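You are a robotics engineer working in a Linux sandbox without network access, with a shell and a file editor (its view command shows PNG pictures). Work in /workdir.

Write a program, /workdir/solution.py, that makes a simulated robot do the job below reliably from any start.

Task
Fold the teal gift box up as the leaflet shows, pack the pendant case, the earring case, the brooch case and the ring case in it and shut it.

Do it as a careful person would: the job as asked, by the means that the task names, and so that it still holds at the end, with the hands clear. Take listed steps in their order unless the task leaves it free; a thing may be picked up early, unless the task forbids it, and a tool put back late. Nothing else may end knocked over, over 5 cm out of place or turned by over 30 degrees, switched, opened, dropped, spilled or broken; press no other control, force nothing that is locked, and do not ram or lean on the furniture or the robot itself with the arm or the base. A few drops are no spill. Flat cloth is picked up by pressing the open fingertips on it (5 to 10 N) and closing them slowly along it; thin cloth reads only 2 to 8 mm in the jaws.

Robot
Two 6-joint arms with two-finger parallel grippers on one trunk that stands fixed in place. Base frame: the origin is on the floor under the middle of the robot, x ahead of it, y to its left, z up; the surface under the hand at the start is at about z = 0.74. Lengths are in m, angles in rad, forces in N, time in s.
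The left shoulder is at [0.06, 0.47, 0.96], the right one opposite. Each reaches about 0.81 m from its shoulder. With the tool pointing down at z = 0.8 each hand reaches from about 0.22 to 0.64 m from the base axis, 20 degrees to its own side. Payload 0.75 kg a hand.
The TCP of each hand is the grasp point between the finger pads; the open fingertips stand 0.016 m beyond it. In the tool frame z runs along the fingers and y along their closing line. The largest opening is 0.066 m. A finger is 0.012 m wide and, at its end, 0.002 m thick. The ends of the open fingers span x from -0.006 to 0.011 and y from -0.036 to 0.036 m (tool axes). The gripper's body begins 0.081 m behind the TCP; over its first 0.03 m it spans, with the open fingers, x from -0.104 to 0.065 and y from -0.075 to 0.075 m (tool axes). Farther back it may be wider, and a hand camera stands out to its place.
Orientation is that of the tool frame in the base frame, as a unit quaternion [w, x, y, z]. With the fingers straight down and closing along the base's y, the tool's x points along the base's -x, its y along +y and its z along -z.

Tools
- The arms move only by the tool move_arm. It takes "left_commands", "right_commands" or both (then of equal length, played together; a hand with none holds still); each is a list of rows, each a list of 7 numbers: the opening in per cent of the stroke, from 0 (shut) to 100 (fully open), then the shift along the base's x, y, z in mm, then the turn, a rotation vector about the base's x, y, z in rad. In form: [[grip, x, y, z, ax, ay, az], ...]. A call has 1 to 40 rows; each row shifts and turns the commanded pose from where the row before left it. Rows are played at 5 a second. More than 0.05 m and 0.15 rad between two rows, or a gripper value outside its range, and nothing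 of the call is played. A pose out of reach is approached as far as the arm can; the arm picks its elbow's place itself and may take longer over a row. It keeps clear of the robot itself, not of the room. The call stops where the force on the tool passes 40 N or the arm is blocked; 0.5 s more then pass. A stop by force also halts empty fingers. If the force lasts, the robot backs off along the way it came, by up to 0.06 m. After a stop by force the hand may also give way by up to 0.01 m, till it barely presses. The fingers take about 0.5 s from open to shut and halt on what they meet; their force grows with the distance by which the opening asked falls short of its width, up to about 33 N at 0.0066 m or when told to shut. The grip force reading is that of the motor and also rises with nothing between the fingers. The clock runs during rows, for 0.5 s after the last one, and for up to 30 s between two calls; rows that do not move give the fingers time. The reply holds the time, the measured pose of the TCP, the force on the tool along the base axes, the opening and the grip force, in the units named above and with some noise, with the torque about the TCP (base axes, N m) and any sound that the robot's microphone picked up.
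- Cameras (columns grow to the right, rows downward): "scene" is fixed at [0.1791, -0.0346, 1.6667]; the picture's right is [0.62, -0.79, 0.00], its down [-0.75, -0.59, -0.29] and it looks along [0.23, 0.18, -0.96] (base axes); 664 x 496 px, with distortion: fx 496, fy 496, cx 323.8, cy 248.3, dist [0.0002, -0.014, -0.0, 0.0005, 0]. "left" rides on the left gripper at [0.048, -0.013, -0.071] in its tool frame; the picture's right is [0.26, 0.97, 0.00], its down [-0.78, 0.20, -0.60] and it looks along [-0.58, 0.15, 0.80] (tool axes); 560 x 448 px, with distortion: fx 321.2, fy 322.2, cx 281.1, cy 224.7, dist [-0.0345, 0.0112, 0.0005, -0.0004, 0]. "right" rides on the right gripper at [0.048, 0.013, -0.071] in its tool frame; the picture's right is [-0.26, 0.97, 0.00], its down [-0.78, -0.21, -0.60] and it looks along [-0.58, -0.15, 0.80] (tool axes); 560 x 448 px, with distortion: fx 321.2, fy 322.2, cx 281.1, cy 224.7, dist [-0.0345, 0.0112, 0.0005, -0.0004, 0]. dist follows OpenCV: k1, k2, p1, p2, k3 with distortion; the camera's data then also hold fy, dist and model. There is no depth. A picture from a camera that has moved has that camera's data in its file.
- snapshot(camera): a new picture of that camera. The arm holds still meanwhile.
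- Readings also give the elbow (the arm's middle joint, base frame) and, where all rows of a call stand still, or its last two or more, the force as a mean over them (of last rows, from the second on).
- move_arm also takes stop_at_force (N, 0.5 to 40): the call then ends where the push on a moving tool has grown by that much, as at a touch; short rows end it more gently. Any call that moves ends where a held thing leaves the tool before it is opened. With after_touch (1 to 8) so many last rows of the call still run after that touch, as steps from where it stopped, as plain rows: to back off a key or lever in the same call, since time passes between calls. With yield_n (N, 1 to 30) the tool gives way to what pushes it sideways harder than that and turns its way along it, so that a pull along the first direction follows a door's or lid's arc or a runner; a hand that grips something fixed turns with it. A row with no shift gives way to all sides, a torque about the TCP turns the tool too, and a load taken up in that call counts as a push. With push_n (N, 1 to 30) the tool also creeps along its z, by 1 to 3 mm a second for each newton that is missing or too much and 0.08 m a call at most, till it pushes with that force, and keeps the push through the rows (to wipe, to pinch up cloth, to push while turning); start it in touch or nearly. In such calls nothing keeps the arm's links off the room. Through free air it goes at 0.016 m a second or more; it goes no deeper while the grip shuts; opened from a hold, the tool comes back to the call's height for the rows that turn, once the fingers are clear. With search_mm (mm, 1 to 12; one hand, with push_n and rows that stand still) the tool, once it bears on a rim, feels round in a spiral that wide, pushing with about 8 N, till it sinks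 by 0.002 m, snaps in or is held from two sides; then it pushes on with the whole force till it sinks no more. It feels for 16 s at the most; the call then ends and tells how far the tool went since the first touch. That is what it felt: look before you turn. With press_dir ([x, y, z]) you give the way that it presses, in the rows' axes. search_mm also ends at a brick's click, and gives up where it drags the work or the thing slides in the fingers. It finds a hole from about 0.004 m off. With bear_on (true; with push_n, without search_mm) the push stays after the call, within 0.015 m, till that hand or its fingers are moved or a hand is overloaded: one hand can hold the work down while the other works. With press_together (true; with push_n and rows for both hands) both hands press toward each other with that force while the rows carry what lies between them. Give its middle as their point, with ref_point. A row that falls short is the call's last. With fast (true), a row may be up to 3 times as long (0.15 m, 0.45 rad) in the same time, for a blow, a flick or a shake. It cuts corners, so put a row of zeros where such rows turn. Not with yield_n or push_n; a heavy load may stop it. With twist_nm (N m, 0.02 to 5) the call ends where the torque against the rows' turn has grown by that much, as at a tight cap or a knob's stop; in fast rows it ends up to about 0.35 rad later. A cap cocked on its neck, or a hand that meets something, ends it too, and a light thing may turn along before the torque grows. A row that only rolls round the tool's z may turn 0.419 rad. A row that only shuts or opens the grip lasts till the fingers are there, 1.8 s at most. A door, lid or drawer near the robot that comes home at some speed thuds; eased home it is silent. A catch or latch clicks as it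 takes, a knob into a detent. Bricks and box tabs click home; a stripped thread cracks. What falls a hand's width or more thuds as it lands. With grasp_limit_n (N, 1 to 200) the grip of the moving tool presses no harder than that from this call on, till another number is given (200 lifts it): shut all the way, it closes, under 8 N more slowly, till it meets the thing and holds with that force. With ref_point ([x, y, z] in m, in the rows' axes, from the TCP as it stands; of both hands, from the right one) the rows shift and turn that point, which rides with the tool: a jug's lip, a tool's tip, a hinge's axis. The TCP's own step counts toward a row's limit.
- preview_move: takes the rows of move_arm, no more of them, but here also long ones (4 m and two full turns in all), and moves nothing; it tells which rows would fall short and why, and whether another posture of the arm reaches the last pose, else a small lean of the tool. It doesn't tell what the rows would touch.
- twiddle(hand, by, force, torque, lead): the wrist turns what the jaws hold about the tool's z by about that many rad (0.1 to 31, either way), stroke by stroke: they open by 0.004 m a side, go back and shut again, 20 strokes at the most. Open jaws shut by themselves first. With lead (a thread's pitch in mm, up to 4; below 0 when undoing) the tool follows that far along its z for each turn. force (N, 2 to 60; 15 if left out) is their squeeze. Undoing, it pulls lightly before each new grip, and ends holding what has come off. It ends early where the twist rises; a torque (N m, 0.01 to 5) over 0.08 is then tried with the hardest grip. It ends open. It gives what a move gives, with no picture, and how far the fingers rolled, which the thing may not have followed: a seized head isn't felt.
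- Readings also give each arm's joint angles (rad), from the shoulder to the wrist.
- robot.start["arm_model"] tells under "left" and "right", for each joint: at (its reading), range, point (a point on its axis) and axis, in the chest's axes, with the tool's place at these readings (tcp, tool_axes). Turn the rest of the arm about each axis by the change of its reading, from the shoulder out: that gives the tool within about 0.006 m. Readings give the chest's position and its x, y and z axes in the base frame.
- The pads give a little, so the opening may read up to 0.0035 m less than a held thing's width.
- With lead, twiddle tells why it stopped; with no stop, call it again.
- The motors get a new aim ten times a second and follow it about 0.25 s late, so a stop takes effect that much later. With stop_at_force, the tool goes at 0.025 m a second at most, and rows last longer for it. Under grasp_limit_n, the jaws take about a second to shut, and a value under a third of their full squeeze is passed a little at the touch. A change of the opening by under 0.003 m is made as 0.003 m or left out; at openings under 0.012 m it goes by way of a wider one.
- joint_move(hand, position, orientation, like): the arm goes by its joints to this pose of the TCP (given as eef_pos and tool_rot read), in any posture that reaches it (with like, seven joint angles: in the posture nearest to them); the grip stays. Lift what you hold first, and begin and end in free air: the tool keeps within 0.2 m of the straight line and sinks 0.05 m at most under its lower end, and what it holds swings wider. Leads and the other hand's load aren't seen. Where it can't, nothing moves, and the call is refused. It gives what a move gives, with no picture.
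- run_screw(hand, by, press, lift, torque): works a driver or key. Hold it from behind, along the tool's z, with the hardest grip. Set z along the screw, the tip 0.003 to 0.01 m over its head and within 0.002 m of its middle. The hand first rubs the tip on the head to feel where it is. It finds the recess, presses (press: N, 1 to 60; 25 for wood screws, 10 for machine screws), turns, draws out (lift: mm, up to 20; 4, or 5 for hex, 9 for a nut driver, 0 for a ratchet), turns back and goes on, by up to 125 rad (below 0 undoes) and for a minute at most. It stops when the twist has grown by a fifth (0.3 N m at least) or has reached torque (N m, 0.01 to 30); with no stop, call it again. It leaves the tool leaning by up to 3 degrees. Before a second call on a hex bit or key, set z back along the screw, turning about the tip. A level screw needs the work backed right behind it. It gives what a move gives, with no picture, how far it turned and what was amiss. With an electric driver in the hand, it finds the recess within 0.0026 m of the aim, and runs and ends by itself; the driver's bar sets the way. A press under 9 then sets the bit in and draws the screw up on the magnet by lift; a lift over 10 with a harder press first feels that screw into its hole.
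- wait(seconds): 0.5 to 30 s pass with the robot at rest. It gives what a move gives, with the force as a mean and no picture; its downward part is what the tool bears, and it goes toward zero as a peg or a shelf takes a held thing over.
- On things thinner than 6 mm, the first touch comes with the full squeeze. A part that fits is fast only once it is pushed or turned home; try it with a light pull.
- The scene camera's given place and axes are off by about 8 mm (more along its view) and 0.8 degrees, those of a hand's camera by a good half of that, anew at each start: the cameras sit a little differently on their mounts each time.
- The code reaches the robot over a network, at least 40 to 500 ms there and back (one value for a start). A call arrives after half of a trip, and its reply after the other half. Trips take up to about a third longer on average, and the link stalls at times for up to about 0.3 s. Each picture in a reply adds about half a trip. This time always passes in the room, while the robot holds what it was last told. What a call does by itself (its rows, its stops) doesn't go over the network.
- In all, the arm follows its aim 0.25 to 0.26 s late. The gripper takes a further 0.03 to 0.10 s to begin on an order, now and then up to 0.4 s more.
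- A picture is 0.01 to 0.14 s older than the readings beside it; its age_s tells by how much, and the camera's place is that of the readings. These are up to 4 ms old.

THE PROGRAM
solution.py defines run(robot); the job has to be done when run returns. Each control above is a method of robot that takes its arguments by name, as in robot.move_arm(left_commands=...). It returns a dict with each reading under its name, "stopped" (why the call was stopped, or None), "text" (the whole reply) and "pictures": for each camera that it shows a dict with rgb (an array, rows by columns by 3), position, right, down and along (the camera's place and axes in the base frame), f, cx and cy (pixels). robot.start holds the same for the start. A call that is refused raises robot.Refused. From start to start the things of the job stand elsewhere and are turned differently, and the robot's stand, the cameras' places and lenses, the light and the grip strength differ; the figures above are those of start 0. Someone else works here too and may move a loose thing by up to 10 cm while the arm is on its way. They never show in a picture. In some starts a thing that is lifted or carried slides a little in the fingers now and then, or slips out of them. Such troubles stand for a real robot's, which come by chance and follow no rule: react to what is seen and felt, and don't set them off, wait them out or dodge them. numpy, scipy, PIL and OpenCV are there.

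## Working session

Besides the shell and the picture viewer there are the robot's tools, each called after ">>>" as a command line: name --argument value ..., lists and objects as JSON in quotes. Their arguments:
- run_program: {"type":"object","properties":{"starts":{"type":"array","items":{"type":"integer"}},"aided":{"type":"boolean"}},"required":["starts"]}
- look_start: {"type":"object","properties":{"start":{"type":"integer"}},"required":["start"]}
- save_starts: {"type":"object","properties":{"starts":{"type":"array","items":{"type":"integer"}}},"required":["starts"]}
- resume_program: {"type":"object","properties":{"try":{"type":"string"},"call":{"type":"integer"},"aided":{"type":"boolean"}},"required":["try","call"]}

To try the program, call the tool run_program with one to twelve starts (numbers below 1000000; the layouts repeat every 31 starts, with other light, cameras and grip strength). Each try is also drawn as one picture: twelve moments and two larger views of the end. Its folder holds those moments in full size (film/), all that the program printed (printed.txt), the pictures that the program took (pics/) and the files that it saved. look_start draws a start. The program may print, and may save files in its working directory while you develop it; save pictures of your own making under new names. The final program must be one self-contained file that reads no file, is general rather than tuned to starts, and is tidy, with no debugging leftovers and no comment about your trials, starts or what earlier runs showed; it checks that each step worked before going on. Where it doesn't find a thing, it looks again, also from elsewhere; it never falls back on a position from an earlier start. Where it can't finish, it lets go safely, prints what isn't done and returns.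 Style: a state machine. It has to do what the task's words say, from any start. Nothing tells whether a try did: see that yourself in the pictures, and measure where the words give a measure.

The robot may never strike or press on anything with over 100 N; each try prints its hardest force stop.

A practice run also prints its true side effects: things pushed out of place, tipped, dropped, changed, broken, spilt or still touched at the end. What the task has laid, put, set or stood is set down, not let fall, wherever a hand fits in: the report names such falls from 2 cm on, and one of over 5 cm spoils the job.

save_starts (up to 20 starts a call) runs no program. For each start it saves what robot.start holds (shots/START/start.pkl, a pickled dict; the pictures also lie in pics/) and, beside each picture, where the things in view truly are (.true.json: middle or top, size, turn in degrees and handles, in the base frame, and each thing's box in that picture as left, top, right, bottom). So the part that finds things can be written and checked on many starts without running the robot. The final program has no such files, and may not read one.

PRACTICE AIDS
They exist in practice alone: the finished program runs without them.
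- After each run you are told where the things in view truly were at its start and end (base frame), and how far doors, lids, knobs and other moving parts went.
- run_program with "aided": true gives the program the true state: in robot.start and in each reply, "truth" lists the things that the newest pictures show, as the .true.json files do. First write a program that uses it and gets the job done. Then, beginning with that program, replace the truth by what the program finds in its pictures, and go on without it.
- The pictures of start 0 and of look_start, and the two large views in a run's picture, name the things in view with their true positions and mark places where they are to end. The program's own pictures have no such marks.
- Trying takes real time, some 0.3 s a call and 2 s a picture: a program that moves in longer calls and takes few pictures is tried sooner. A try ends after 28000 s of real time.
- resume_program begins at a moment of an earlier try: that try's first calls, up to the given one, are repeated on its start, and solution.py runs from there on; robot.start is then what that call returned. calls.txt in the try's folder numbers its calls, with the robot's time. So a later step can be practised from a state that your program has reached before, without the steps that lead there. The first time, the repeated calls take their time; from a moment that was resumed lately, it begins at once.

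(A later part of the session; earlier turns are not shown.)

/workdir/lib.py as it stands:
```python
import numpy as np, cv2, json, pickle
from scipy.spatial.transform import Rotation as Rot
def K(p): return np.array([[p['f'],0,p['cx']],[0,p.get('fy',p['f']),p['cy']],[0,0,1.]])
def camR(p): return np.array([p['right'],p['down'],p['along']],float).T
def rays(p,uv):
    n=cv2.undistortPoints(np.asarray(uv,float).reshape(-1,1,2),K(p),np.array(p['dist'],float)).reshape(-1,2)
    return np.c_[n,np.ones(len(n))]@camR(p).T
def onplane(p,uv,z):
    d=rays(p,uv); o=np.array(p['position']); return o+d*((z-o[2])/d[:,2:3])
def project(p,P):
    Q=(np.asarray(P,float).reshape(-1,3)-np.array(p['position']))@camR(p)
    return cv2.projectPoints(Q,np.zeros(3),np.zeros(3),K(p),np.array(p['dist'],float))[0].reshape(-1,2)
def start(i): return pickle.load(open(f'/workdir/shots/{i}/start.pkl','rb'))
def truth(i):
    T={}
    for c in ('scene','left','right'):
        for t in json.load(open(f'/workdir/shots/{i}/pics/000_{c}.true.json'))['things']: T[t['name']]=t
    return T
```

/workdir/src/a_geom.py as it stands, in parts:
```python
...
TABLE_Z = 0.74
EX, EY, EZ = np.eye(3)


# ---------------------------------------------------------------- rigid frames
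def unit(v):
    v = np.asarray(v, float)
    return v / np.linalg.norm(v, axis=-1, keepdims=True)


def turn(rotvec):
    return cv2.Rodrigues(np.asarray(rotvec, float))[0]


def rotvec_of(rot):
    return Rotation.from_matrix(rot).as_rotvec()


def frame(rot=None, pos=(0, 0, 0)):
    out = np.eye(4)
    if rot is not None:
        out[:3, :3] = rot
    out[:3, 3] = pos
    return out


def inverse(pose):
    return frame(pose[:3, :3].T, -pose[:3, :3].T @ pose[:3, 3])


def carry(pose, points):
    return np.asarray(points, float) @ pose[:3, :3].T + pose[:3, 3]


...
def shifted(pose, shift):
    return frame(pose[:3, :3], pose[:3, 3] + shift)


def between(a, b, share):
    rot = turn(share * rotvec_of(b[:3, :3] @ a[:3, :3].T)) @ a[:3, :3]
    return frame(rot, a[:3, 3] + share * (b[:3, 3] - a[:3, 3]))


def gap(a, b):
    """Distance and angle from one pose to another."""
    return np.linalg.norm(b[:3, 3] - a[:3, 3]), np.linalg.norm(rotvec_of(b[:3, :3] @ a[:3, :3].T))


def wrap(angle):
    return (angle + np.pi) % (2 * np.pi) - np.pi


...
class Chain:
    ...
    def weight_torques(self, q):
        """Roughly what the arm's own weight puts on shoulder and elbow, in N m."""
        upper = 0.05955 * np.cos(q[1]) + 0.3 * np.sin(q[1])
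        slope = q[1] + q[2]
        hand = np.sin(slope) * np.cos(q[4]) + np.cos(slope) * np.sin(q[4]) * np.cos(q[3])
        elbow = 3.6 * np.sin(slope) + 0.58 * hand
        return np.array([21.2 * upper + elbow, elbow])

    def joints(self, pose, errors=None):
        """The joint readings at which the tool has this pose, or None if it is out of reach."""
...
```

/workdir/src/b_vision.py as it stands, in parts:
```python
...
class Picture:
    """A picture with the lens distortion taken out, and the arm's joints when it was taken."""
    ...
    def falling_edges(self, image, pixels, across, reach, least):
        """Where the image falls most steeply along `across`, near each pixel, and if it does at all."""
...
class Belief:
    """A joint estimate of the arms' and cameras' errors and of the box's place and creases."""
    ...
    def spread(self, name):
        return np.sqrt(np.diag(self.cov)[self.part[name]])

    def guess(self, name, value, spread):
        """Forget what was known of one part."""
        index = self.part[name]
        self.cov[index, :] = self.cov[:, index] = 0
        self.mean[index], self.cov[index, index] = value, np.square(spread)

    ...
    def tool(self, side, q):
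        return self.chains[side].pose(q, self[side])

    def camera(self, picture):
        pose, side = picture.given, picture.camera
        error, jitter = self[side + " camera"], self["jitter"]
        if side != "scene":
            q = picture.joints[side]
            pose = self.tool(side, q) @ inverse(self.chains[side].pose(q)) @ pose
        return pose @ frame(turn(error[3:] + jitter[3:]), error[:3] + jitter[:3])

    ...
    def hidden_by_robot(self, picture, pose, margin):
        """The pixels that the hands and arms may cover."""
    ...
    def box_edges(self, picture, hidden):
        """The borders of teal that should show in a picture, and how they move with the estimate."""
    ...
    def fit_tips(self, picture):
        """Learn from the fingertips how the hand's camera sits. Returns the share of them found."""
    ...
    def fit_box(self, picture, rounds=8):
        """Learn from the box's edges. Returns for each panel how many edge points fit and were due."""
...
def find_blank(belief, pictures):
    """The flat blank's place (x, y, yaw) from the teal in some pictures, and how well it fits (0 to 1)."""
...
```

```bash
cd /workdir && cat > src/c_motion.py <<'EOF'


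# ---------------------------------------------------------------- moving and looking

class Trouble(Exception):
    """Something went wrong that the current step cannot put right."""


def tool_pose(point, along, across, at=TIP):
    """The pose that puts the tool's point `at` here, fingers along one direction and closing along another."""
    z = unit(along)
    y = unit(np.asarray(across, float) - z * (z @ across))
    rot = np.c_[np.cross(y, z), y, z]
    return frame(rot, np.asarray(point, float) - rot @ at)


class Hand:
    """One arm: its readings, and the lead its command needs to overcome the joints' sag and friction."""

    PLAY = np.array([2.5, 10.0, 7.0, 3.0, 5.0, 4.0]) * 1e-3

    def __init__(self, side, chain):
        self.side, self.chain = side, chain
        self.q = self.goal = self.command = self.force = None
        self.width = self.opening = STROKE
        self.heading = np.zeros(6)
        self.trims = np.zeros((2, 6))

    def read(self, reply):
        w, x, y, z = reply[self.side + "_tool_rot"]
        self.reading = frame(Rotation.from_quat([x, y, z, w]).as_matrix(), reply[self.side + "_eef_pos"])
        rounded, q = np.delete(reply[self.side + "_joint angles"], 2), self.chain.joints(self.reading)
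        self.q = q if q is not None and abs(q - rounded).max() < 0.01 else rounded
        self.width, self.force = reply[self.side + "_gripper_width"], np.array(reply[self.side + "_ft_force"])

    def lead(self):
        load = self.chain.weight_torques(self.goal)[0] * 1e-3
        sag = np.array([0, -3e-3 - 2.8 * load, -5.5e-3, 0, 0, 0])
        trim = self.trims[0] + (self.heading + 1) / 2 * (self.trims[1] - self.trims[0])
        return sag + self.heading * (self.PLAY + (0, 1.3 * load, 0, 0, 0, 0)) + trim

    def row(self, goal, opening):
        """The row of move_arm that takes the joints to this goal."""
        self.heading = np.clip(self.heading + (goal - self.goal) / 0.002, -1, 1)
        self.goal, self.opening, before = goal, opening, self.command
        self.command = self.chain.pose(goal + self.lead())
        return [float(v) for v in (np.clip(100 * opening / STROKE, 0, 100), *(self.command - before)[:3, 3] / MM,
                                   *rotvec_of(self.command[:3, :3] @ before[:3, :3].T))]

    def learn(self):
        """After a free move: put the miss of each joint down to its friction, and head for the goal."""
        miss = self.goal - self.q
        for way, trim in zip((-1, 1), self.trims):
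            trim += np.where(self.heading * way > 0.9, np.clip(miss, -0.012, 0.012), 0)
        self.trims = np.clip(self.trims, -0.025, 0.025)
        self.heading = np.where(abs(miss) > 0.0008, np.sign(miss), self.heading)


class Rig:
    """Both arms and the cameras. Poses here are true ones, as far as the belief knows the arms' errors."""

    ROW_SHIFT, ROW_TURN = 0.025, 0.095

    def __init__(self, robot):
        self.robot, self.belief = robot, Belief()
        self.hands = {side: Hand(side, chain) for side, chain in self.belief.chains.items()}
        self.read(robot.start)

    def read(self, reply):
        for hand in self.hands.values():
            hand.read(reply)

    def pose(self, side):
        return self.belief.tool(side, self.hands[side].q)

    def aim(self, side):
        return self.belief.tool(side, self.hands[side].goal)

    def solve(self, side, pose):
        return self.hands[side].chain.joints(pose, self.belief[side])

    def room(self, side, *poses):
        return min(self.hands[side].chain.room(self.solve(side, pose)) for pose in poses)

    def anchor(self, side):
        """Make the arm's command known, by sending it to where it is."""
        hand = self.hands[side]
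        hand.goal, hand.heading = hand.q, np.zeros(6)
        hand.command = hand.chain.pose(hand.goal + hand.lead())
        x, y, z, w = Rotation.from_matrix(hand.command[:3, :3]).as_quat().tolist()
        self.read(self.robot.joint_move(hand=side, position=hand.command[:3, 3].tolist(), orientation=[w, x, y, z],
                                        like=np.insert(hand.q, 2, 0).tolist()))

    def play(self, tracks, **options):
        """Play lists of (joints, opening), one entry a row. Returns why it was stopped, if it was."""
        length = max(len(track) for track in tracks.values())
        for first in range(0, length, 40):
            rows = {side + "_commands": [self.hands[side].row(*track[min(i, len(track) - 1)])
                                         for i in range(first, min(first + 40, length))]
                    for side, track in tracks.items()}
            reply = self.robot.move_arm(**rows, **options)
            self.read(reply)
            if reply["stopped"] or "now the measured" in reply["text"]:
                for side in tracks:
                    hand = self.hands[side]
                    hand.goal, hand.command, hand.heading = hand.q, hand.reading, np.zeros(6)
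                return reply["stopped"] or "out of reach"
        return None

    def track(self, side, waypoints, speed=0.12):
        """Rows along straight lines through poses or (pose, opening) pairs."""
        pose, opening, rows = self.aim(side), self.hands[side].opening, []
        for waypoint in waypoints:
            target, asked = waypoint if isinstance(waypoint, tuple) else (waypoint, opening)
            distance, angle = gap(pose, target)
            step = min(0.2 * speed, self.ROW_SHIFT)
            count = int(np.ceil(max(distance / step, angle / min(8 * step, self.ROW_TURN), 1e-3)))
            for share in np.arange(1, count + 1) / count:
                q = self.solve(side, between(pose, target, share))
                if self.hands[side].chain.room(q) < -0.1:
                    raise Trouble(f"the {side} hand cannot reach {target[:3, 3].round(3)}")
                rows.append((q, opening + share * (asked - opening)))
            pose, opening = target, asked
        return rows

    def move(self, side, *waypoints, speed=0.12, **options):
        return self.play({side: self.track(side, waypoints, speed)}, **options)

    def swing_track(self, side, start, end, opening):
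        """Rows that go from one posture to another by the joints."""
        chain = self.hands[side].chain
        poses = [chain.pose(start + share * (end - start)) for share in np.linspace(0, 1, 9)]
        distance, angle = np.max([gap(a, b) for a, b in zip(poses, poses[1:])], axis=0) * 8
        count = int(np.ceil(max(distance / self.ROW_SHIFT, angle / self.ROW_TURN, 1e-3)))
        return [(start + share * (end - start), opening) for share in np.arange(1, count + 1) / count]

    def travel_track(self, side, pose, opening=None, height=0.10, approach=None):
        """Rows that rise, cross over at a safe height and come down to a pose."""
        hand, start = self.hands[side], self.aim(side)
        opening = hand.opening if opening is None else opening
        over = shifted(pose, -approach) if approach is not None else pose
        high = [shifted(p, EZ * max(0, TABLE_Z + height - p[2, 3])) for p in (start, over)]
        ends = [self.solve(side, p) for p in high]
        if min(hand.chain.room(q) for q in ends) < -0.1:
            raise Trouble(f"the {side} hand cannot reach {pose[:3, 3].round(3)}")
        rows = self.track(side, high[:1]) + self.swing_track(side, *ends, opening)
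        goal, hand.goal, asked, hand.opening = hand.goal, ends[1], hand.opening, opening
        try:
            return rows + self.track(side, [over, pose])
        finally:
            hand.goal, hand.opening = goal, asked

    def travel(self, side, pose, opening=None, **route):
        stopped = self.play({side: self.travel_track(side, pose, opening, **route)})
        if stopped:
            raise Trouble(f"the {side} arm was stopped on its way: {stopped}")

    def settle(self, side, tolerance=0.7 * MM, tries=3):
        """In free air: correct what friction has left between the tool and its aim."""
        hand = self.hands[side]
        for _ in range(tries):
            if gap(self.pose(side), self.aim(side))[0] < tolerance:
                break
            hand.learn()
            self.play({side: [(hand.goal, hand.opening)]})

    def grip(self, side, opening, **options):
        """Move the fingers alone. Returns the width they come to."""
        self.robot_grip(side, opening, **options)
        return self.hands[side].width

    def robot_grip(self, side, opening, **options):
        self.hands[side].opening = opening
        row = [float(np.clip(100 * opening / STROKE, 0, 100)), 0, 0, 0, 0, 0, 0]
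        self.read(self.robot.move_arm(**{side + "_commands": [row]}, **options))

    def picture(self, camera, reply=None):
        reply = reply or self.robot.snapshot(camera=camera)
        return Picture(camera, reply["pictures"][camera], {side: hand.q for side, hand in self.hands.items()},
                       {side: hand.width for side, hand in self.hands.items()})
EOF
cat > dev.py <<'EOF'


# ======================================================= dev harness
import pickle, os, time
np.set_printoptions(precision=1, suppress=True, linewidth=220)
def say(*a):
    open('log.txt', 'a').write(' '.join(str(x) for x in a) + '\n')
SHORT = {'left side': 'Ls', 'right side': 'Rs', 'left front ear': 'LF', 'right front ear': 'RF', 'left back ear': 'LB', 'right back ear': 'RB',
         'front wall': 'fr', 'wall top': 'top', 'inner wall': 'in', 'back wall': 'bk', 'lid': 'lid', 'left lid wing': 'Lw', 'right lid wing': 'Rw', 'lid flap': 'flap'}
MINE = {'front wall': 'front', 'wall top': 'top', 'inner wall': 'inner', 'back wall': 'back', 'lid flap': 'flap', 'left lid wing': 'left wing', 'right lid wing': 'right wing'}
class Recorder:
    def __init__(s, robot):
        s.r = robot; s.start = robot.start; s.Refused = robot.Refused; s.n = 0; s.calls = []; s.truth = {}; s.fresh = set(); s.note(robot.start); s.last = robot.start
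    def note(s, r):
        if r.get('truth'):
            t = r['truth']; t = t['things'] if isinstance(t, dict) else t
            s.fresh = {x['name'] for x in t}
            for x in t: s.truth[x['name']] = x
    def __getattr__(s, name):
        f = getattr(s.r, name)
        def call(**kw):
            s.n += 1
            r = f(**kw); s.note(r)
            if 'clock' in r: s.last = r
            ex = [l for l in r['text'].split('\n') if not l.startswith(('clock', 'left_', 'right_', 'chest', 'left joints', 'right joints'))]
            if name != 'snapshot' and (r.get('stopped') or ex): say('   !', s.n, name, r.get('stopped') or '', ex)
            s.calls.append((s.n, name, kw, {k: v for k, v in r.items() if k not in ('pictures', 'text')}))
            return r
        return call
def tstate(rig, names=None):
    R = rig.robot; o = []
    b = R.truth.get('teal gift box')
    if b: o.append('box %.0f %.0f %.0f y%.0f t%s%s' % (*np.array(b['centre']) * 1000, b['yaw'], b['tilt'], '' if 'teal gift box' in R.fresh else '?'))
    for k, v in SHORT.items():
        t = R.truth.get('teal gift box ' + k)
        if t and (abs(t['now']) > 0.4 if names is None else v in names): o.append('%s %.0f%s' % (v, t['now'], '' if 'teal gift box ' + k in R.fresh else '?'))
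    return ' '.join(o)
def st(rig, side, tag='', at=None, names=None):
    h = rig.hands[side]; inv = inverse(rig.belief.box()); at = TIP if at is None else at
    p = carry(inv @ rig.pose(side), at) * 1000; a = carry(inv @ rig.aim(side), at) * 1000
    say('%3d %s %s tip' % (rig.robot.n, tag, side[0]), p, 'miss', p - a, 'F', inv[:3, :3] @ h.force, 'w %.1f' % (h.width * 1000), 'g', rig.robot.last[side + '_gripper_force'], '|', tstate(rig, names))
def overlay(rig, p, name, scale=1):
    B = rig.belief
    im = np.ascontiguousarray(p.rgb[..., ::-1].clip(0, 255).astype(np.uint8)); im = cv2.resize(im, None, fx=scale, fy=scale, interpolation=cv2.INTER_CUBIC)
    px, ac, _, _ = B.box_edges(p, B.hidden_by_robot(p, B.camera(p), 7))
    if len(px):
        off, ok = p.falling_edges(p.teal, px, ac, np.full(len(px), 2.5), 4)
        for u, o, k in zip(px, off, ok): cv2.circle(im, tuple(np.round(((u + 0.5) * scale - 0.5) * 16).astype(int)), 12, (0, 255, 255) if k and abs(o) < 1.3 else (0, 0, 255), -1, shift=4)
    cv2.imwrite(name + '.png', im)
def checkpoint(rig, name, extra=None):
    B = rig.belief
    pickle.dump(dict(n=rig.robot.n, mean=B.mean, cov=B.cov, hands={s: {k: v for k, v in vars(h).items() if k != 'chain'} for s, h in rig.hands.items()}, truth=rig.robot.truth, extra=extra), open('ck_%s.pkl' % name, 'wb'))
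    say('== checkpoint', name, 'call', rig.robot.n)
def restore(rig, path):
    c = pickle.load(open(path, 'rb')); rig.robot.n = c['n']; rig.belief.mean, rig.belief.cov = c['mean'], c['cov']
    for s, h in rig.hands.items(): vars(h).update(c['hands'][s])
    rig.robot.truth = {**c['truth'], **rig.robot.truth}
    return c['extra']
def run(robot):
    import traceback
    rig = Rig(Recorder(robot))
    try: test(rig)
    except Exception: say(traceback.format_exc()); print(traceback.format_exc()[-600:])
    pickle.dump(rig.robot.calls, open('calls.pkl', 'wb'))
EOF
cat > mk.sh <<'EOF'
#!/bin/bash
cd /workdir; cat src/[a-z]_*.py dev.py "$@" > solution.py; python3 -m py_compile solution.py
EOF
chmod +x mk.sh
cat > src/d_survey.py <<'EOF'


# ---------------------------------------------------------------- finding the blank and the arms' errors

def camera_pose(rig, side, target, distance, heading, lean=0.0, roll=0.0):
    """The tool pose from which the hand's camera looks at a target, leaning from the vertical toward a heading."""
    rot = turn(heading * EZ) @ turn(-lean * EY) @ turn(roll * EZ) @ turn(35 * DEG * EY) @ np.diag([-1.0, 1.0, -1.0])
    sight = unit([-0.72, 0.15 if side == "left" else -0.15, 0.68])
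    return frame(rot, target - rot @ (np.array([0.048, 0.0, -0.071]) + distance * sight))
EOF
cat > e1.py <<'EOF'
def bearing(rig, side, p):
    d = p - rig.hands[side].chain.shoulder
    return np.arctan2(d[1], d[0])
def tot(r): return '%d/%d' % tuple(np.sum(list(r.values()), 0))
def test(rig):
    B = rig.belief; R = rig.robot
    say(os.getcwd(), os.path.exists('/workdir/lib.py'))
    P = {c: rig.picture(c, R.start) for c in R.start['pictures']}
    pl, sc = find_blank(B, P.values()); B.guess('place', pl, [0.02, 0.02, 0.06])
    say([B.fit_tips(P[h]) for h in ('left', 'right')], [tot(B.fit_box(P[c])) for c in ('left', 'scene', 'right')])
    for s in ('left', 'right'): rig.anchor(s); st(rig, s, 'anchor')
    c = B.box()[:3, 3]
    for side, views in (('left', [(0.30, 0, 0), (0.26, 0.5, 1.5), (0.26, 0.5, -1.5), (0.2, 0.3, 2.6), (0.2, 0.9, 0)]), ('right', [(0.33, 0.9, 0), (0.3, 1.1, 0.8), (0.3, 1.1, -0.8)])):
        for d, lean, roll in views:
            pose = camera_pose(rig, side, c, d, bearing(rig, side, c), lean, roll)
            say(side, d, lean, roll, pose[:3, 3] * 1000, 'room %.2f' % rig.room(side, pose))
            if rig.room(side, pose) < 0 or pose[2, 3] < 0.8: continue
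            rig.travel(side, pose); st(rig, side, 'view'); rig.settle(side); st(rig, side, 'settled')
            p = rig.picture(side); r = B.fit_box(p); say(tot(r), 'place', B['place'] * (1000, 1000, 1 / DEG), B.spread('place') * (1000, 1000, 1 / DEG)); overlay(rig, p, 'o%d' % R.n)
        if side == 'left':
            home = tool_pose((0.3, 0.42, 0.9), -EZ, EY); rig.travel(side, home)
    rig.travel('right', tool_pose((0.3, -0.2, 0.9), -EZ, EY))
    rig.picture('scene')
    checkpoint(rig, 'cal')
    for pt in [(0, 0), (-60, 40), (-150, 0)]:
        p = carry(B.box(), np.array([*pt, 15]) * MM)
        rig.travel('left', tool_pose(p, -EZ, EY), 0.0); st(rig, 'left', 'over'); rig.settle('left'); st(rig, 'left', 'settled')
        for k in range(5):
            rig.move('left', shifted(rig.aim('left'), -EZ * (9 if k == 0 else 3) * MM), speed=0.03); st(rig, 'left', 'down')
EOF
./mk.sh e1.py
```

```text
(no output)
```

>>> run_program --starts '[0]' --aided true

```text
start 0: the program ran to its end; ended at 39 s after 23 calls; force stops 0; side effects: none; picture: runs/009_start0/film.png
truly, at the start (base frame, m): teal gift box middle [0.368, 0.236, 0.741], turned -91.0 degrees; pendant case middle [0.354, -0.055, 0.752], turned -20.0 degrees; teal gift box inside top [0.369, 0.236, 0.743], turned -91.0 degrees; earring case middle [0.428, -0.088, 0.752], turned -30.0 degrees; brooch case middle [0.386, 0.018, 0.752], turned -27.0 degrees; ring case middle [0.461, -0.015, 0.752], turned -16.0 degrees; teal gift box back wall middle [0.454, 0.235, 0.741], turned to -0.0 degrees (shut 90.0, open 0.0); teal gift box left side middle [0.369, 0.343, 0.741], turned to 0.0 degrees (shut 90.0, open 0.0); teal gift box front wall middle [0.281, 0.237, 0.741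], turned to -0.0 degrees (shut 90.0, open 0.0); teal gift box right side middle [0.366, 0.13, 0.741], turned to 0.0 degrees (shut 90.0, open 0.0); teal gift box left back ear middle [0.455, 0.342, 0.741], turned to 0.0 degrees (shut 90.0, open 0.0); teal gift box wall top middle [0.257, 0.238, 0.741], turned to -0.0 degrees (shut 90.0, open 0.0); teal gift box right back ear middle [0.452, 0.129, 0.741], turned to 0.0 degrees (shut 90.0, open 0.0); order tray middle [0.406, -0.035, 0.744], turned -24.0 degrees; teal gift box left front ear middle [0.281, 0.344, 0.741], turned to -0.0 degrees (shut 90.0, open 0.0); teal gift box lid middle [0.536, 0.235, 0.741], turned to -0.0 degrees (shut 90.0, open 0.0)
truly, at the end (base frame, m): teal gift box middle [0.368, 0.236, 0.741], turned -91.0 degrees; pendant case middle [0.354, -0.055, 0.752], turned -20.0 degrees; teal gift box inside top [0.369, 0.236, 0.743], turned -91.0 degrees; earring case middle [0.428, -0.088, 0.752], turned -30.0 degrees; brooch case middle [0.386, 0.018, 0.752], turned -27.0 degrees; ring case middle [0.461, -0.015, 0.752], turned -16.0 degrees; teal gift box left front ear middle [0.281, 0.344, 0.741], turned to -0.0 degrees (shut 90.0, open 0.0); teal gift box left side middle [0.369, 0.343, 0.741], turned to 0.0 degrees (shut 90.0, open 0.0); teal gift box wall top middle [0.257, 0.238, 0.741], turned to -0.0 degrees (shut 90.0, open 0.0); teal gift box front wall middle [0.281, 0.237, 0.741], turned to -0.0 degrees (shut 90.0, open 0.0); teal gift box inner wall middle [0.234, 0.238, 0.741], turned to 0.0 degrees (shut 90.0, open 0.0); teal gift box left back ear middle [0.455, 0.342, 0.741], turned to 0.0 degrees (shut 90.0, open 0.0); teal gift box back wall middle [0.454, 0.235, 0.741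], turned to -0.0 degrees (shut 90.0, open 0.0); teal gift box right front ear middle [0.278, 0.131, 0.741], turned to -0.0 degrees (shut 90.0, open 0.0); teal gift box right side middle [0.366, 0.13, 0.741], turned to 0.0 degrees (shut 90.0, open 0.0); order tray middle [0.406, -0.035, 0.744], turned -24.0 degrees
truly, parts that move: teal gift box back wall turns from 90 (shut) to 0 (open) degrees: -0 at the start, -0 to -0 on the way, -0 at the end; teal gift box left side turns from 90 (shut) to 0 (open) degrees: 0 at the start, 0 to 0 on the way, 0 at the end; teal gift box front wall turns from 90 (shut) to 0 (open) degrees: -0 at the start, -0 to -0 on the way, -0 at the end; teal gift box right side turns from 90 (shut) to 0 (open) degrees: 0 at the start, 0 to 0 on the way, 0 at the end; teal gift box left back ear turns from 90 (shut) to 0 (open) degrees: 0 at the start, 0 to 0 on the way, 0 at the end; teal gift box wall top turns from 90 (shut) to 0 (open) degrees: -0 at the start, -0 to -0 on the way, -0 at the end; teal gift box right back ear turns from 90 (shut) to 0 (open) degrees: 0 at the start, 0 to 0 on the way, 0 at the end; teal gift box left front ear turns from 90 (shut) to 0 (open) degrees: -0 at the start, -0 to -0 on the way, -0 at the end
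                                            ~~~~~~~~~~^^^^^^^^^^^^
  File "solution.py", line 708, in travel
    stopped = self.play({side: self.travel_track(side, pose, opening, **route)})
  File "solution.py", line 655, in play
    reply = self.robot.move_arm(**rows, **options)
  File "solution.py", line 766, in call
    r = f(**kw); s.note(r)
    return self._answer()
           ~~~~~~~~~~~~^^
Refused: row 2 steps farther than a row can; nothing moved
```

```bash
cd /workdir && cat runs/009_start0/log.txt; python3 -c "
import pickle
C=pickle.load(open('runs/009_start0/calls.pkl','rb'))
import numpy as np
np.set_printoptions(precision=2,suppress=True,linewidth=200)
for c in C[:5]:
    print(c[0],c[1]); print(np.array(c[2].get('left_commands',[0])))
"; cat runs/009_start0/calls.txt | tail -3
```

```text
/workdir/runs/009_start0 True
[np.float64(1.0), np.float64(1.0)] ['182/183', '304/317', '58/58']
  1 anchor l tip [-10.1  11.1 217.5] miss [-0.5 -0.4  0.1] F [-0.8 -1.8 -1.6] w 66.0 g 0.0 | box 368 236 741 y-91 t0
  2 anchor r tip [339.3 -29.3 239.8] miss [-0.   0.  -0.1] F [-0.   0.5 -1.3] w 66.0 g 0.1 | box 368 236 741 y-91 t0
left 0.3 0 0 [299.7 234.3 944.8] room 0.36
  3 view l tip [ -6.3 -85.4 194.3] miss [0.7 0.6 0.2] F [-6.  -4.9 -0.7] w 66.0 g 0.1 | box 368 236 741 y-91 t0
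  5 settled l tip [ -6.8 -85.8 193.9] miss [ 0.2  0.3 -0.1] F [4.7 5.3 0.2] w 66.0 g 0.2 | box 368 236 741 y-91 t0
185/190 place [375.  234.1 -90.8] [3.6 4.4 0.6]
left 0.26 0.5 1.5 [303.  218.1 902.6] room 0.70
  7 view l tip [ 28.3 -75.5 151.1] miss [-1.3 -0.  -1.6] F [ 2.9  3.3 -1.1] w 66.0 g 0.0 | box 368 236 741 y-91 t0
 10 settled l tip [ 30.  -75.8 151.7] miss [ 0.3 -0.3 -1. ] F [-1.9 -3.8  0.3] w 66.0 g 0.0 | box 368 236 741 y-91 t0
182/187 place [375.  234.9 -90.8] [3.5 4.1 0.6]
left 0.26 0.5 -1.5 [312.2 344.  865.3] room 0.52
 12 view l tip [-114.8  -56.5  115.1] miss [ 0.9 -3.1 -0.4] F [ 3.   1.8 -2.8] w 66.0 g 0.1 | box 368 236 741 y-91 t0
 15 settled l tip [-116.4  -53.   115.1] miss [-0.7  0.4 -0.3] F [ 1.9  2.7 -2.4] w 66.0 g 0.2 | box 368 236 741 y-91 t0
214/224 place [376.2 234.1 -90.8] [3.5 4.  0.6]
left 0.2 0.3 2.6 [391.6 227.1 858.2] room 0.39
   ! 17 move_arm  ["left hand out of reach, approached as far as the arm can: row 15 (row 15: the arm would meet the robot's body; short by 0.004 m and 0.052 rad)"]
 18 view l tip [-121.8  -97.6   63.3] miss [-141.7 -120.1  -47.7] F [-0.8 -4.1  0.9] w 66.0 g 0.1 | box 368 236 741 y-91 t0
 21 settled l tip [-124.5 -108.    44.9] miss [-144.4 -130.5  -66.1] F [0.5 1.8 2.9] w 66.0 g 0.1 | box 368 236 741 y-91 t0
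111/120 place [373.9 236.2 -90.8] [3.4 3.9 0.6]
left 0.2 0.9 0 [269.4 275.7 774.8] room -0.02
Traceback (most recent call last):
  File "solution.py", line 805, in run
    try: test(rig)
         ~~~~^^^^^
  File "solution.py", line 828, in test
    home = tool_pose((0.3, 0.42, 0.9), -EZ, EY); rig.travel(side, home)
                                                 ~~~~~~~~~~^^^^^^^^^^^^
  File "solution.py", line 708, in travel
    stopped = self.play({side: self.travel_track(side, pose, opening, **route)})
  File "solution.py", line 655, in play
    reply = self.robot.move_arm(**rows, **options)
  File "solution.py", line 766, in call
    r = f(**kw); s.note(r)
Refused: row 2 steps farther than a row can; nothing moved

1 joint_move
[0]
2 joint_move
[0]
3 move_arm
[[100.    -0.    -0.     0.    -0.    -0.    -0.  ]
 [100.    -9.32  -3.6  -10.24   0.03   0.07  -0.07]
 [100.    -9.46  -1.4   -4.72   0.03   0.06  -0.06]
 [100.    -9.45  -1.2   -4.08   0.02   0.06  -0.06]
 [100.    -9.39  -1.02  -3.45   0.02   0.06  -0.06]
 [100.    -9.28  -0.86  -2.82   0.02   0.06  -0.06]
 [100.    -9.14  -0.72  -2.21   0.02   0.06  -0.06]
 [100.    -8.95  -0.61  -1.61   0.02   0.06  -0.06]
 [100.    -8.72  -0.52  -1.03   0.01   0.07  -0.06]
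 [100.    -8.45  -0.45  -0.47   0.01   0.07  -0.06]
 [100.    -8.16  -0.42   0.07   0.01   0.07  -0.06]
 [100.     0.    -0.     0.    -0.    -0.    -0.  ]
 [100.    -0.     0.    -0.     0.     0.     0.  ]]
4 move_arm
[[100.    -2.2    2.91   9.84  -0.01  -0.02  -0.01]]
5 move_arm
[[100.     1.51   0.62  -1.55  -0.    -0.01   0.02]]
20 37.3 s move_arm
21 38.4 s move_arm
22 38.6 s snapshot
```

```bash
cd /workdir && python3 - <<'EOF'
import pickle, numpy as np
np.set_printoptions(precision=2,suppress=True,linewidth=200)
C=pickle.load(open('runs/009_start0/calls.pkl','rb'))
for c in C:
    if 14<c[0]<20 and 'left_joint angles' in c[3]: print(c[0],c[3]['left_joint angles'],c[3]['left_eef_pos'],len(c[2].get('left_commands',[])))
EOF
cat > e2.py <<'EOF'
def test(rig):
    R = rig.robot
    for side in ('left', 'right'):
      rig.anchor(side); h = rig.hands[side]
      base = np.array([0.3, 0.1, 1.2, 0, 1.3, 0])
      rig.play({side: rig.swing_track(side, h.goal, base, STROKE)})
      for q4 in (1.5, 1.7, 1.85, 2.0, 2.15):
        for sg in (1, -1):
            qs = [base + (0, 0, 0, 0, (q4 - 1.3) * t, 0) for t in np.linspace(0, 1, 5)[1:]] + [base + (0, 0, 0, 0, q4 - 1.3, sg * a) for a in np.arange(0.15, 3.01, 0.15)]
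            prev = h.command; rows = []
            for q in qs:
                p = h.chain.pose(q); rows.append([100, *((p - prev)[:3, 3] * 1000), *rotvec_of(p[:3, :3] @ prev[:3, :3].T)]); prev = p
            r = R.r.preview_move(**{side + '_commands': [[float(x) for x in r] for r in rows]})
            say(side, q4, sg, r['text'][:330])
EOF
./mk.sh e2.py
```

```text
15 [0.929, -0.04, 0.0, 2.588, -1.15, 0.808, -0.12] [0.3113, 0.3537, 0.866] 1
17 [0.764, 0.04, 0.0, 2.525, -0.183, 0.723, 0.045] [0.2267, 0.344, 0.8092] 40
18 [0.396, 0.101, 0.0, 2.372, 0.126, 0.822, -0.141] [0.2794, 0.3583, 0.82] 7
19 [0.38, 0.134, 0.0, 2.372, 0.134, 0.822, -0.141] [0.2769, 0.3622, 0.8123] 1
```

>>> run_program --starts '[0]' --aided true

```text
start 0: the program ran to its end; ended at 15 s after 24 calls; force stops 0; side effects: none; picture: runs/010_start0/film.png
truly, at the start (base frame, m): teal gift box middle [0.368, 0.236, 0.741], turned -91.0 degrees; pendant case middle [0.354, -0.055, 0.752], turned -20.0 degrees; teal gift box inside top [0.369, 0.236, 0.743], turned -91.0 degrees; earring case middle [0.428, -0.088, 0.752], turned -30.0 degrees; brooch case middle [0.386, 0.018, 0.752], turned -27.0 degrees; ring case middle [0.461, -0.015, 0.752], turned -16.0 degrees; teal gift box back wall middle [0.454, 0.235, 0.741], turned to -0.0 degrees (shut 90.0, open 0.0); teal gift box left side middle [0.369, 0.343, 0.741], turned to 0.0 degrees (shut 90.0, open 0.0); teal gift box front wall middle [0.281, 0.237, 0.741], turned to -0.0 degrees (shut 90.0, open 0.0); teal gift box right side middle [0.366, 0.13, 0.741], turned to 0.0 degrees (shut 90.0, open 0.0); teal gift box left back ear middle [0.455, 0.342, 0.741], turned to 0.0 degrees (shut 90.0,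 open 0.0); teal gift box wall top middle [0.257, 0.238, 0.741], turned to -0.0 degrees (shut 90.0, open 0.0); teal gift box right back ear middle [0.452, 0.129, 0.741], turned to 0.0 degrees (shut 90.0, open 0.0); order tray middle [0.406, -0.035, 0.744], turned -24.0 degrees; teal gift box left front ear middle [0.281, 0.344, 0.741], turned to -0.0 degrees (shut 90.0, open 0.0); teal gift box lid middle [0.536, 0.235, 0.741], turned to -0.0 degrees (shut 90.0, open 0.0)
truly, at the end (base frame, m): teal gift box middle [0.368, 0.236, 0.741], turned -91.0 degrees; pendant case middle [0.354, -0.055, 0.752], turned -20.0 degrees; teal gift box inside top [0.369, 0.236, 0.743], turned -91.0 degrees; earring case middle [0.428, -0.088, 0.752], turned -30.0 degrees; brooch case middle [0.386, 0.018, 0.752], turned -27.0 degrees; ring case middle [0.461, -0.015, 0.752], turned -16.0 degrees; polishing cloth middle [0.408, -0.297, 0.756], its own corners [[0.324, -0.263, 0.741], [0.304, -0.345, 0.742], [0.474, -0.295, 0.741], [0.445, -0.172, 0.741]], 32% lying open; teal gift box left lid wing middle [0.539, 0.331, 0.741], turned to 0.0 degrees (shut 90.0, open 0.0); teal gift box left back ear middle [0.455, 0.342, 0.741], turned to 0.0 degrees (shut 90.0, open 0.0); teal gift box lid middle [0.536, 0.235, 0.741], turned to -0.0 degrees (shut 90.0, open 0.0); teal gift box back wall middle [0.454, 0.235, 0.741], turned to -0.0 degrees (shut 90.0, open 0.0); teal gift box lid flap middle [0.613, 0.234, 0.741], turned to 0.0 degrees (shut 90.0, open 0.0)
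truly, parts that move: teal gift box back wall turns from 90 (shut) to 0 (open) degrees: -0 at the start, -0 to -0 on the way, -0 at the end; teal gift box left side turns from 90 (shut) to 0 (open) degrees: 0 at the start, 0 to 0 on the way, 0 at the end; teal gift box front wall turns from 90 (shut) to 0 (open) degrees: -0 at the start, -0 to -0 on the way, -0 at the end; teal gift box right side turns from 90 (shut) to 0 (open) degrees: 0 at the start, 0 to 0 on the way, 0 at the end; teal gift box left back ear turns from 90 (shut) to 0 (open) degrees: 0 at the start, 0 to 0 on the way, 0 at the end; teal gift box wall top turns from 90 (shut) to 0 (open) degrees: -0 at the start, -0 to -0 on the way, -0 at the end; teal gift box right back ear turns from 90 (shut) to 0 (open) degrees: 0 at the start, 0 to 0 on the way, 0 at the end; teal gift box left front ear turns from 90 (shut) to 0 (open) degrees: -0 at the start, -0 to -0 on the way, -0 at the end
```

```bash
cd /workdir && cat runs/010_start0/log.txt
```

```text
left 1.5 1 every row is in reach
left 1.5 -1 every row is in reach
left 1.7 1 every row is in reach
left 1.7 -1 every row is in reach
left 1.85 1 every row is in reach
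left 1.85 -1 every row is in reach
left 2.0 1 every row is in reach
left 2.0 -1 every row is in reach
left 2.15 1 every row is in reach
left 2.15 -1 every row is in reach
right 1.5 1 every row is in reach
right 1.5 -1 every row is in reach
right 1.7 1 every row is in reach
right 1.7 -1 every row is in reach
right 1.85 1 every row is in reach
right 1.85 -1 every row is in reach
right 2.0 1 every row is in reach
right 2.0 -1 every row is in reach
right 2.15 1 every row is in reach
right 2.15 -1 every row is in reach
```

```bash
cd /workdir && python3 - <<'EOF'
s=open('src/c_motion.py').read()
a=s.index('    def track(self'); b=s.index('    def settle(self')
s=s[:a]+'''    def track(self, side, waypoints, speed=0.12, start=None):
        """Rows along straight lines through poses or (pose, opening) pairs."""
        pose, opening = start or (self.aim(side), self.hands[side].opening)
        step, rows = min(0.2 * speed, self.ROW_SHIFT), []
        for waypoint in waypoints:
            target, asked = waypoint if isinstance(waypoint, tuple) else (waypoint, opening)
            distance, angle = gap(pose, target)
            count = int(np.ceil(max(distance / step, angle / min(8 * step, self.ROW_TURN), asked != opening) - 1e-3))
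            for share in np.arange(1, count + 1) / max(count, 1):
                q = self.solve(side, between(pose, target, share))
                if self.hands[side].chain.room(q) < -0.1:
                    raise Trouble(f"the {side} hand cannot reach {target[:3, 3].round(3)}")
                rows.append((q, opening + share * (asked - opening)))
            pose, opening = target, asked
        return rows

    def move(self, side, *waypoints, speed=0.12, **options):
        return self.play({side: self.track(side, waypoints, speed)}, **options)

    def glide(self, side, start, end):
        """Joints along a straight line between two poses, the hand spinning the way that its wrist allows."""
        (lean_a, spin_a), (lean_b, spin_b) = lean_and_spin(start), lean_and_spin(end)
        for spin in sorted(wrap(spin_b - spin_a) + np.array([0, -2, 2]) * np.pi, key=abs):
            angle = np.hypot(spin, np.linalg.norm(lean_b - lean_a))
            count = int(max(gap(start, end)[0] / self.ROW_SHIFT, angle / self.ROW_TURN)) + 1
            path = [self.solve(side, frame(turn(lean_a + share * (lean_b - lean_a)) @ turn((spin_a + share * spin) * EZ)
                                           @ DOWN, start[:3, 3] + share * (end - start)[:3, 3]))
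                    for share in np.linspace(0, 1, count + 1)]
            if min(map(self.hands[side].chain.room, path)) > -0.1 and abs(np.diff(path, axis=0)).max() < 0.6:
                return path[1:]
        return None

    def route(self, side, pose, opening=None, height=0.10, approach=(0, 0, 0)):
        """Rows that rise, cross over at a safe height and come down to a pose."""
        hand, over = self.hands[side], shifted(pose, -np.asarray(approach))
        opening = hand.opening if opening is None else opening
        start, end = (shifted(p, EZ * max(0, TABLE_Z + height - p[2, 3])) for p in (self.aim(side), over))
        path = self.glide(side, start, end)
        if path is None:
            middle = hand.chain.pose(np.array([hand.goal[0], 0.2, 1.5, 0, np.pi - 1.7, 0]))
            legs = self.glide(side, start, middle), self.glide(side, middle, end)
            if None in legs:
                raise Trouble(f"the {side} hand finds no way to {pose[:3, 3].round(3)}")
            path = legs[0] + legs[1]
        return (self.track(side, [start]) + [(q, opening) for q in path]
                + self.track(side, [over, pose], start=(end, opening)))

    def travel(self, side, pose, opening=None, **way):
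        stopped = self.play({side: self.route(side, pose, opening, **way)})
        if stopped:
            raise Trouble(f"the {side} arm was stopped on its way: {stopped}")

'''+s[b:]
s=s.replace('''            if reply["stopped"] or "now the measured" in reply["text"]:
                for side in tracks:
                    hand = self.hands[side]
                    hand.goal, hand.command, hand.heading = hand.q, hand.reading, np.zeros(6)
''','''            if reply["stopped"] or "out of reach" in reply["text"]:
                for side in tracks:
                    self.anchor(side)
''')
s=s.replace('''class Hand:''','''def lean_and_spin(pose):
    """An orientation as a spin about the vertical from DOWN, and then a lean (a rotation vector)."""
    axis = np.cross(-EZ, pose[:3, 2])
    lean = axis / max(np.linalg.norm(axis), 1e-9) * np.arccos(np.clip(-pose[2, 2], -1, 1))
    spun = turn(-lean) @ pose[:3, :3] @ DOWN
    return lean, np.arctan2(spun[1, 0], spun[0, 0])


class Hand:''')
s=s.replace('''        self.reading = frame(Rotation.from_quat([x, y, z, w]).as_matrix(), reply[self.side + "_eef_pos"])
        rounded, q = np.delete(reply[self.side + "_joint angles"], 2), self.chain.joints(self.reading)''','''        q = self.chain.joints(frame(Rotation.from_quat([x, y, z, w]).as_matrix(), reply[self.side + "_eef_pos"]))
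        rounded = np.delete(reply[self.side + "_joint angles"], 2)''')
s=s.replace('''        self.robot_grip(side, opening, **options)
        return self.hands[side].width

    def robot_grip(self, side, opening, **options):
''','').replace('''        self.read(self.robot.move_arm(**{side + "_commands": [row]}, **options))
''','''        self.read(self.robot.move_arm(**{side + "_commands": [row]}, **options))
        return self.hands[side].width
''')
open('src/c_motion.py','w').write(s)
s=open('src/a_geom.py').read()
s=s.replace('''EX, EY, EZ = np.eye(3)
''','''EX, EY, EZ = np.eye(3)
DOWN = np.diag([-1.0, 1.0, -1.0])          # fingers straight down, closing along y
''')
open('src/a_geom.py','w').write(s)
s=open('src/d_survey.py').read()
s=s.replace('np.diag([-1.0, 1.0, -1.0])','DOWN')
open('src/d_survey.py','w').write(s)
s=open('e1.py').read()
s=s.replace("    say(os.getcwd(), os.path.exists('/workdir/lib.py'))\n","")
s=s.replace("""    checkpoint(rig, 'cal')
""","""    checkpoint(rig, 'cal')
    h = rig.hands['left']
    for y in (0.4, 0.25, 0.1, 0.0):
      for z in (0.76, 0.82):
       for spin in (0, 1.57):
        ps = [frame(turn(spin * EZ) @ DOWN, (x, y, z)) for x in np.arange(0.30, 0.04, -0.01)]; prev = h.command; rows = []
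        for p in ps: rows.append([100, *((p - prev)[:3, 3] * 1000), *rotvec_of(p[:3, :3] @ prev[:3, :3].T)]); prev = p
        say(y, z, spin, R.r.preview_move(left_commands=[[float(x) for x in r] for r in rows])['text'][:150].replace('\\n', ' '))
""")
open('e1.py','w').write(s)
EOF
./mk.sh e1.py
```

```text
(no output)
```

>>> run_program --starts '[0]' --aided true

```text
start 0: the program ran to its end; ended at 105 s after 78 calls; force stops 0; side effects: none; picture: runs/011_start0/film.png
truly, at the start (base frame, m): teal gift box middle [0.368, 0.236, 0.741], turned -91.0 degrees; pendant case middle [0.354, -0.055, 0.752], turned -20.0 degrees; teal gift box inside top [0.369, 0.236, 0.743], turned -91.0 degrees; earring case middle [0.428, -0.088, 0.752], turned -30.0 degrees; brooch case middle [0.386, 0.018, 0.752], turned -27.0 degrees; ring case middle [0.461, -0.015, 0.752], turned -16.0 degrees; teal gift box back wall middle [0.454, 0.235, 0.741], turned to -0.0 degrees (shut 90.0, open 0.0); teal gift box left side middle [0.369, 0.343, 0.741], turned to 0.0 degrees (shut 90.0, open 0.0); teal gift box front wall middle [0.281, 0.237, 0.741], turned to -0.0 degrees (shut 90.0, open 0.0); teal gift box right side middle [0.366, 0.13, 0.741], turned to 0.0 degrees (shut 90.0, open 0.0); teal gift box left back ear middle [0.455, 0.342, 0.741], turned to 0.0 degrees (shut 90.0, open 0.0); teal gift box wall top middle [0.257, 0.238, 0.741], turned to -0.0 degrees (shut 90.0, open 0.0); teal gift box right back ear middle [0.452, 0.129, 0.741], turned to 0.0 degrees (shut 90.0, open 0.0); order tray middle [0.406, -0.035, 0.744], turned -24.0 degrees; teal gift box left front ear middle [0.281, 0.344, 0.741], turned to -0.0 degrees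 (shut 90.0, open 0.0); teal gift box lid middle [0.536, 0.235, 0.741], turned to -0.0 degrees (shut 90.0, open 0.0)
truly, at the end (base frame, m): teal gift box middle [0.369, 0.235, 0.741], turned -91.0 degrees; pendant case middle [0.354, -0.055, 0.752], turned -20.0 degrees; teal gift box inside top [0.371, 0.235, 0.743], turned -91.0 degrees; earring case middle [0.428, -0.088, 0.752], turned -30.0 degrees; brooch case middle [0.386, 0.018, 0.752], turned -27.0 degrees; ring case middle [0.461, -0.015, 0.752], turned -16.0 degrees; teal gift box left side middle [0.37, 0.342, 0.742], turned to 0.2 degrees (shut 90.0, open 0.0); teal gift box left back ear middle [0.456, 0.341, 0.742], turned to 0.2 degrees (shut 90.0, open 0.0); teal gift box left front ear middle [0.282, 0.343, 0.742], turned to -0.0 degrees (shut 90.0, open 0.0); teal gift box back wall middle [0.456, 0.234, 0.742], turned to 0.0 degrees (shut 90.0, open 0.0); teal gift box left lid wing middle [0.541, 0.33, 0.742], turned to 0.0 degrees (shut 90.0, open 0.0); teal gift box front wall middle [0.282, 0.236, 0.742], turned to -0.0 degrees (shut 90.0, open 0.0); teal gift box wall top middle [0.259, 0.237, 0.742], turned to -0.0 degrees (shut 90.0, open 0.0); teal gift box inner wall middle [0.236, 0.237, 0.742], turned to -0.0 degrees (shut 90.0, open 0.0); polishing cloth middle [0.408, -0.297, 0.756], its own corners [[0.324, -0.263, 0.741], [0.304, -0.345, 0.742], [0.474, -0.295, 0.741], [0.445, -0.172, 0.741]], 32% lying open; teal gift box lid middle [0.537, 0.233, 0.742], turned to -0.0 degrees (shut 90.0, open 0.0)
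truly, parts that move: teal gift box back wall turns from 90 (shut) to 0 (open) degrees: -0 at the start, -0 to 0.2 on the way, 0 at the end; teal gift box left side turns from 90 (shut) to 0 (open) degrees: 0 at the start, 0 to 0.2 on the way, 0.2 at the end; teal gift box front wall turns from 90 (shut) to 0 (open) degrees: -0 at the start, -0 to -0 on the way, -0 at the end; teal gift box right side turns from 90 (shut) to 0 (open) degrees: 0 at the start, 0 to 0 on the way, 0 at the end; teal gift box left back ear turns from 90 (shut) to 0 (open) degrees: 0 at the start, 0 to 0.2 on the way, 0.2 at the end; teal gift box wall top turns from 90 (shut) to 0 (open) degrees: -0 at the start, -0 to -0 on the way, -0 at the end; teal gift box right back ear turns from 90 (shut) to 0 (open) degrees: 0 at the start, 0 to 0.1 on the way, 0.1 at the end; teal gift box left front ear turns from 90 (shut) to 0 (open) degrees: -0 at the start, -0 to -0 on the way, -0 at the end
```

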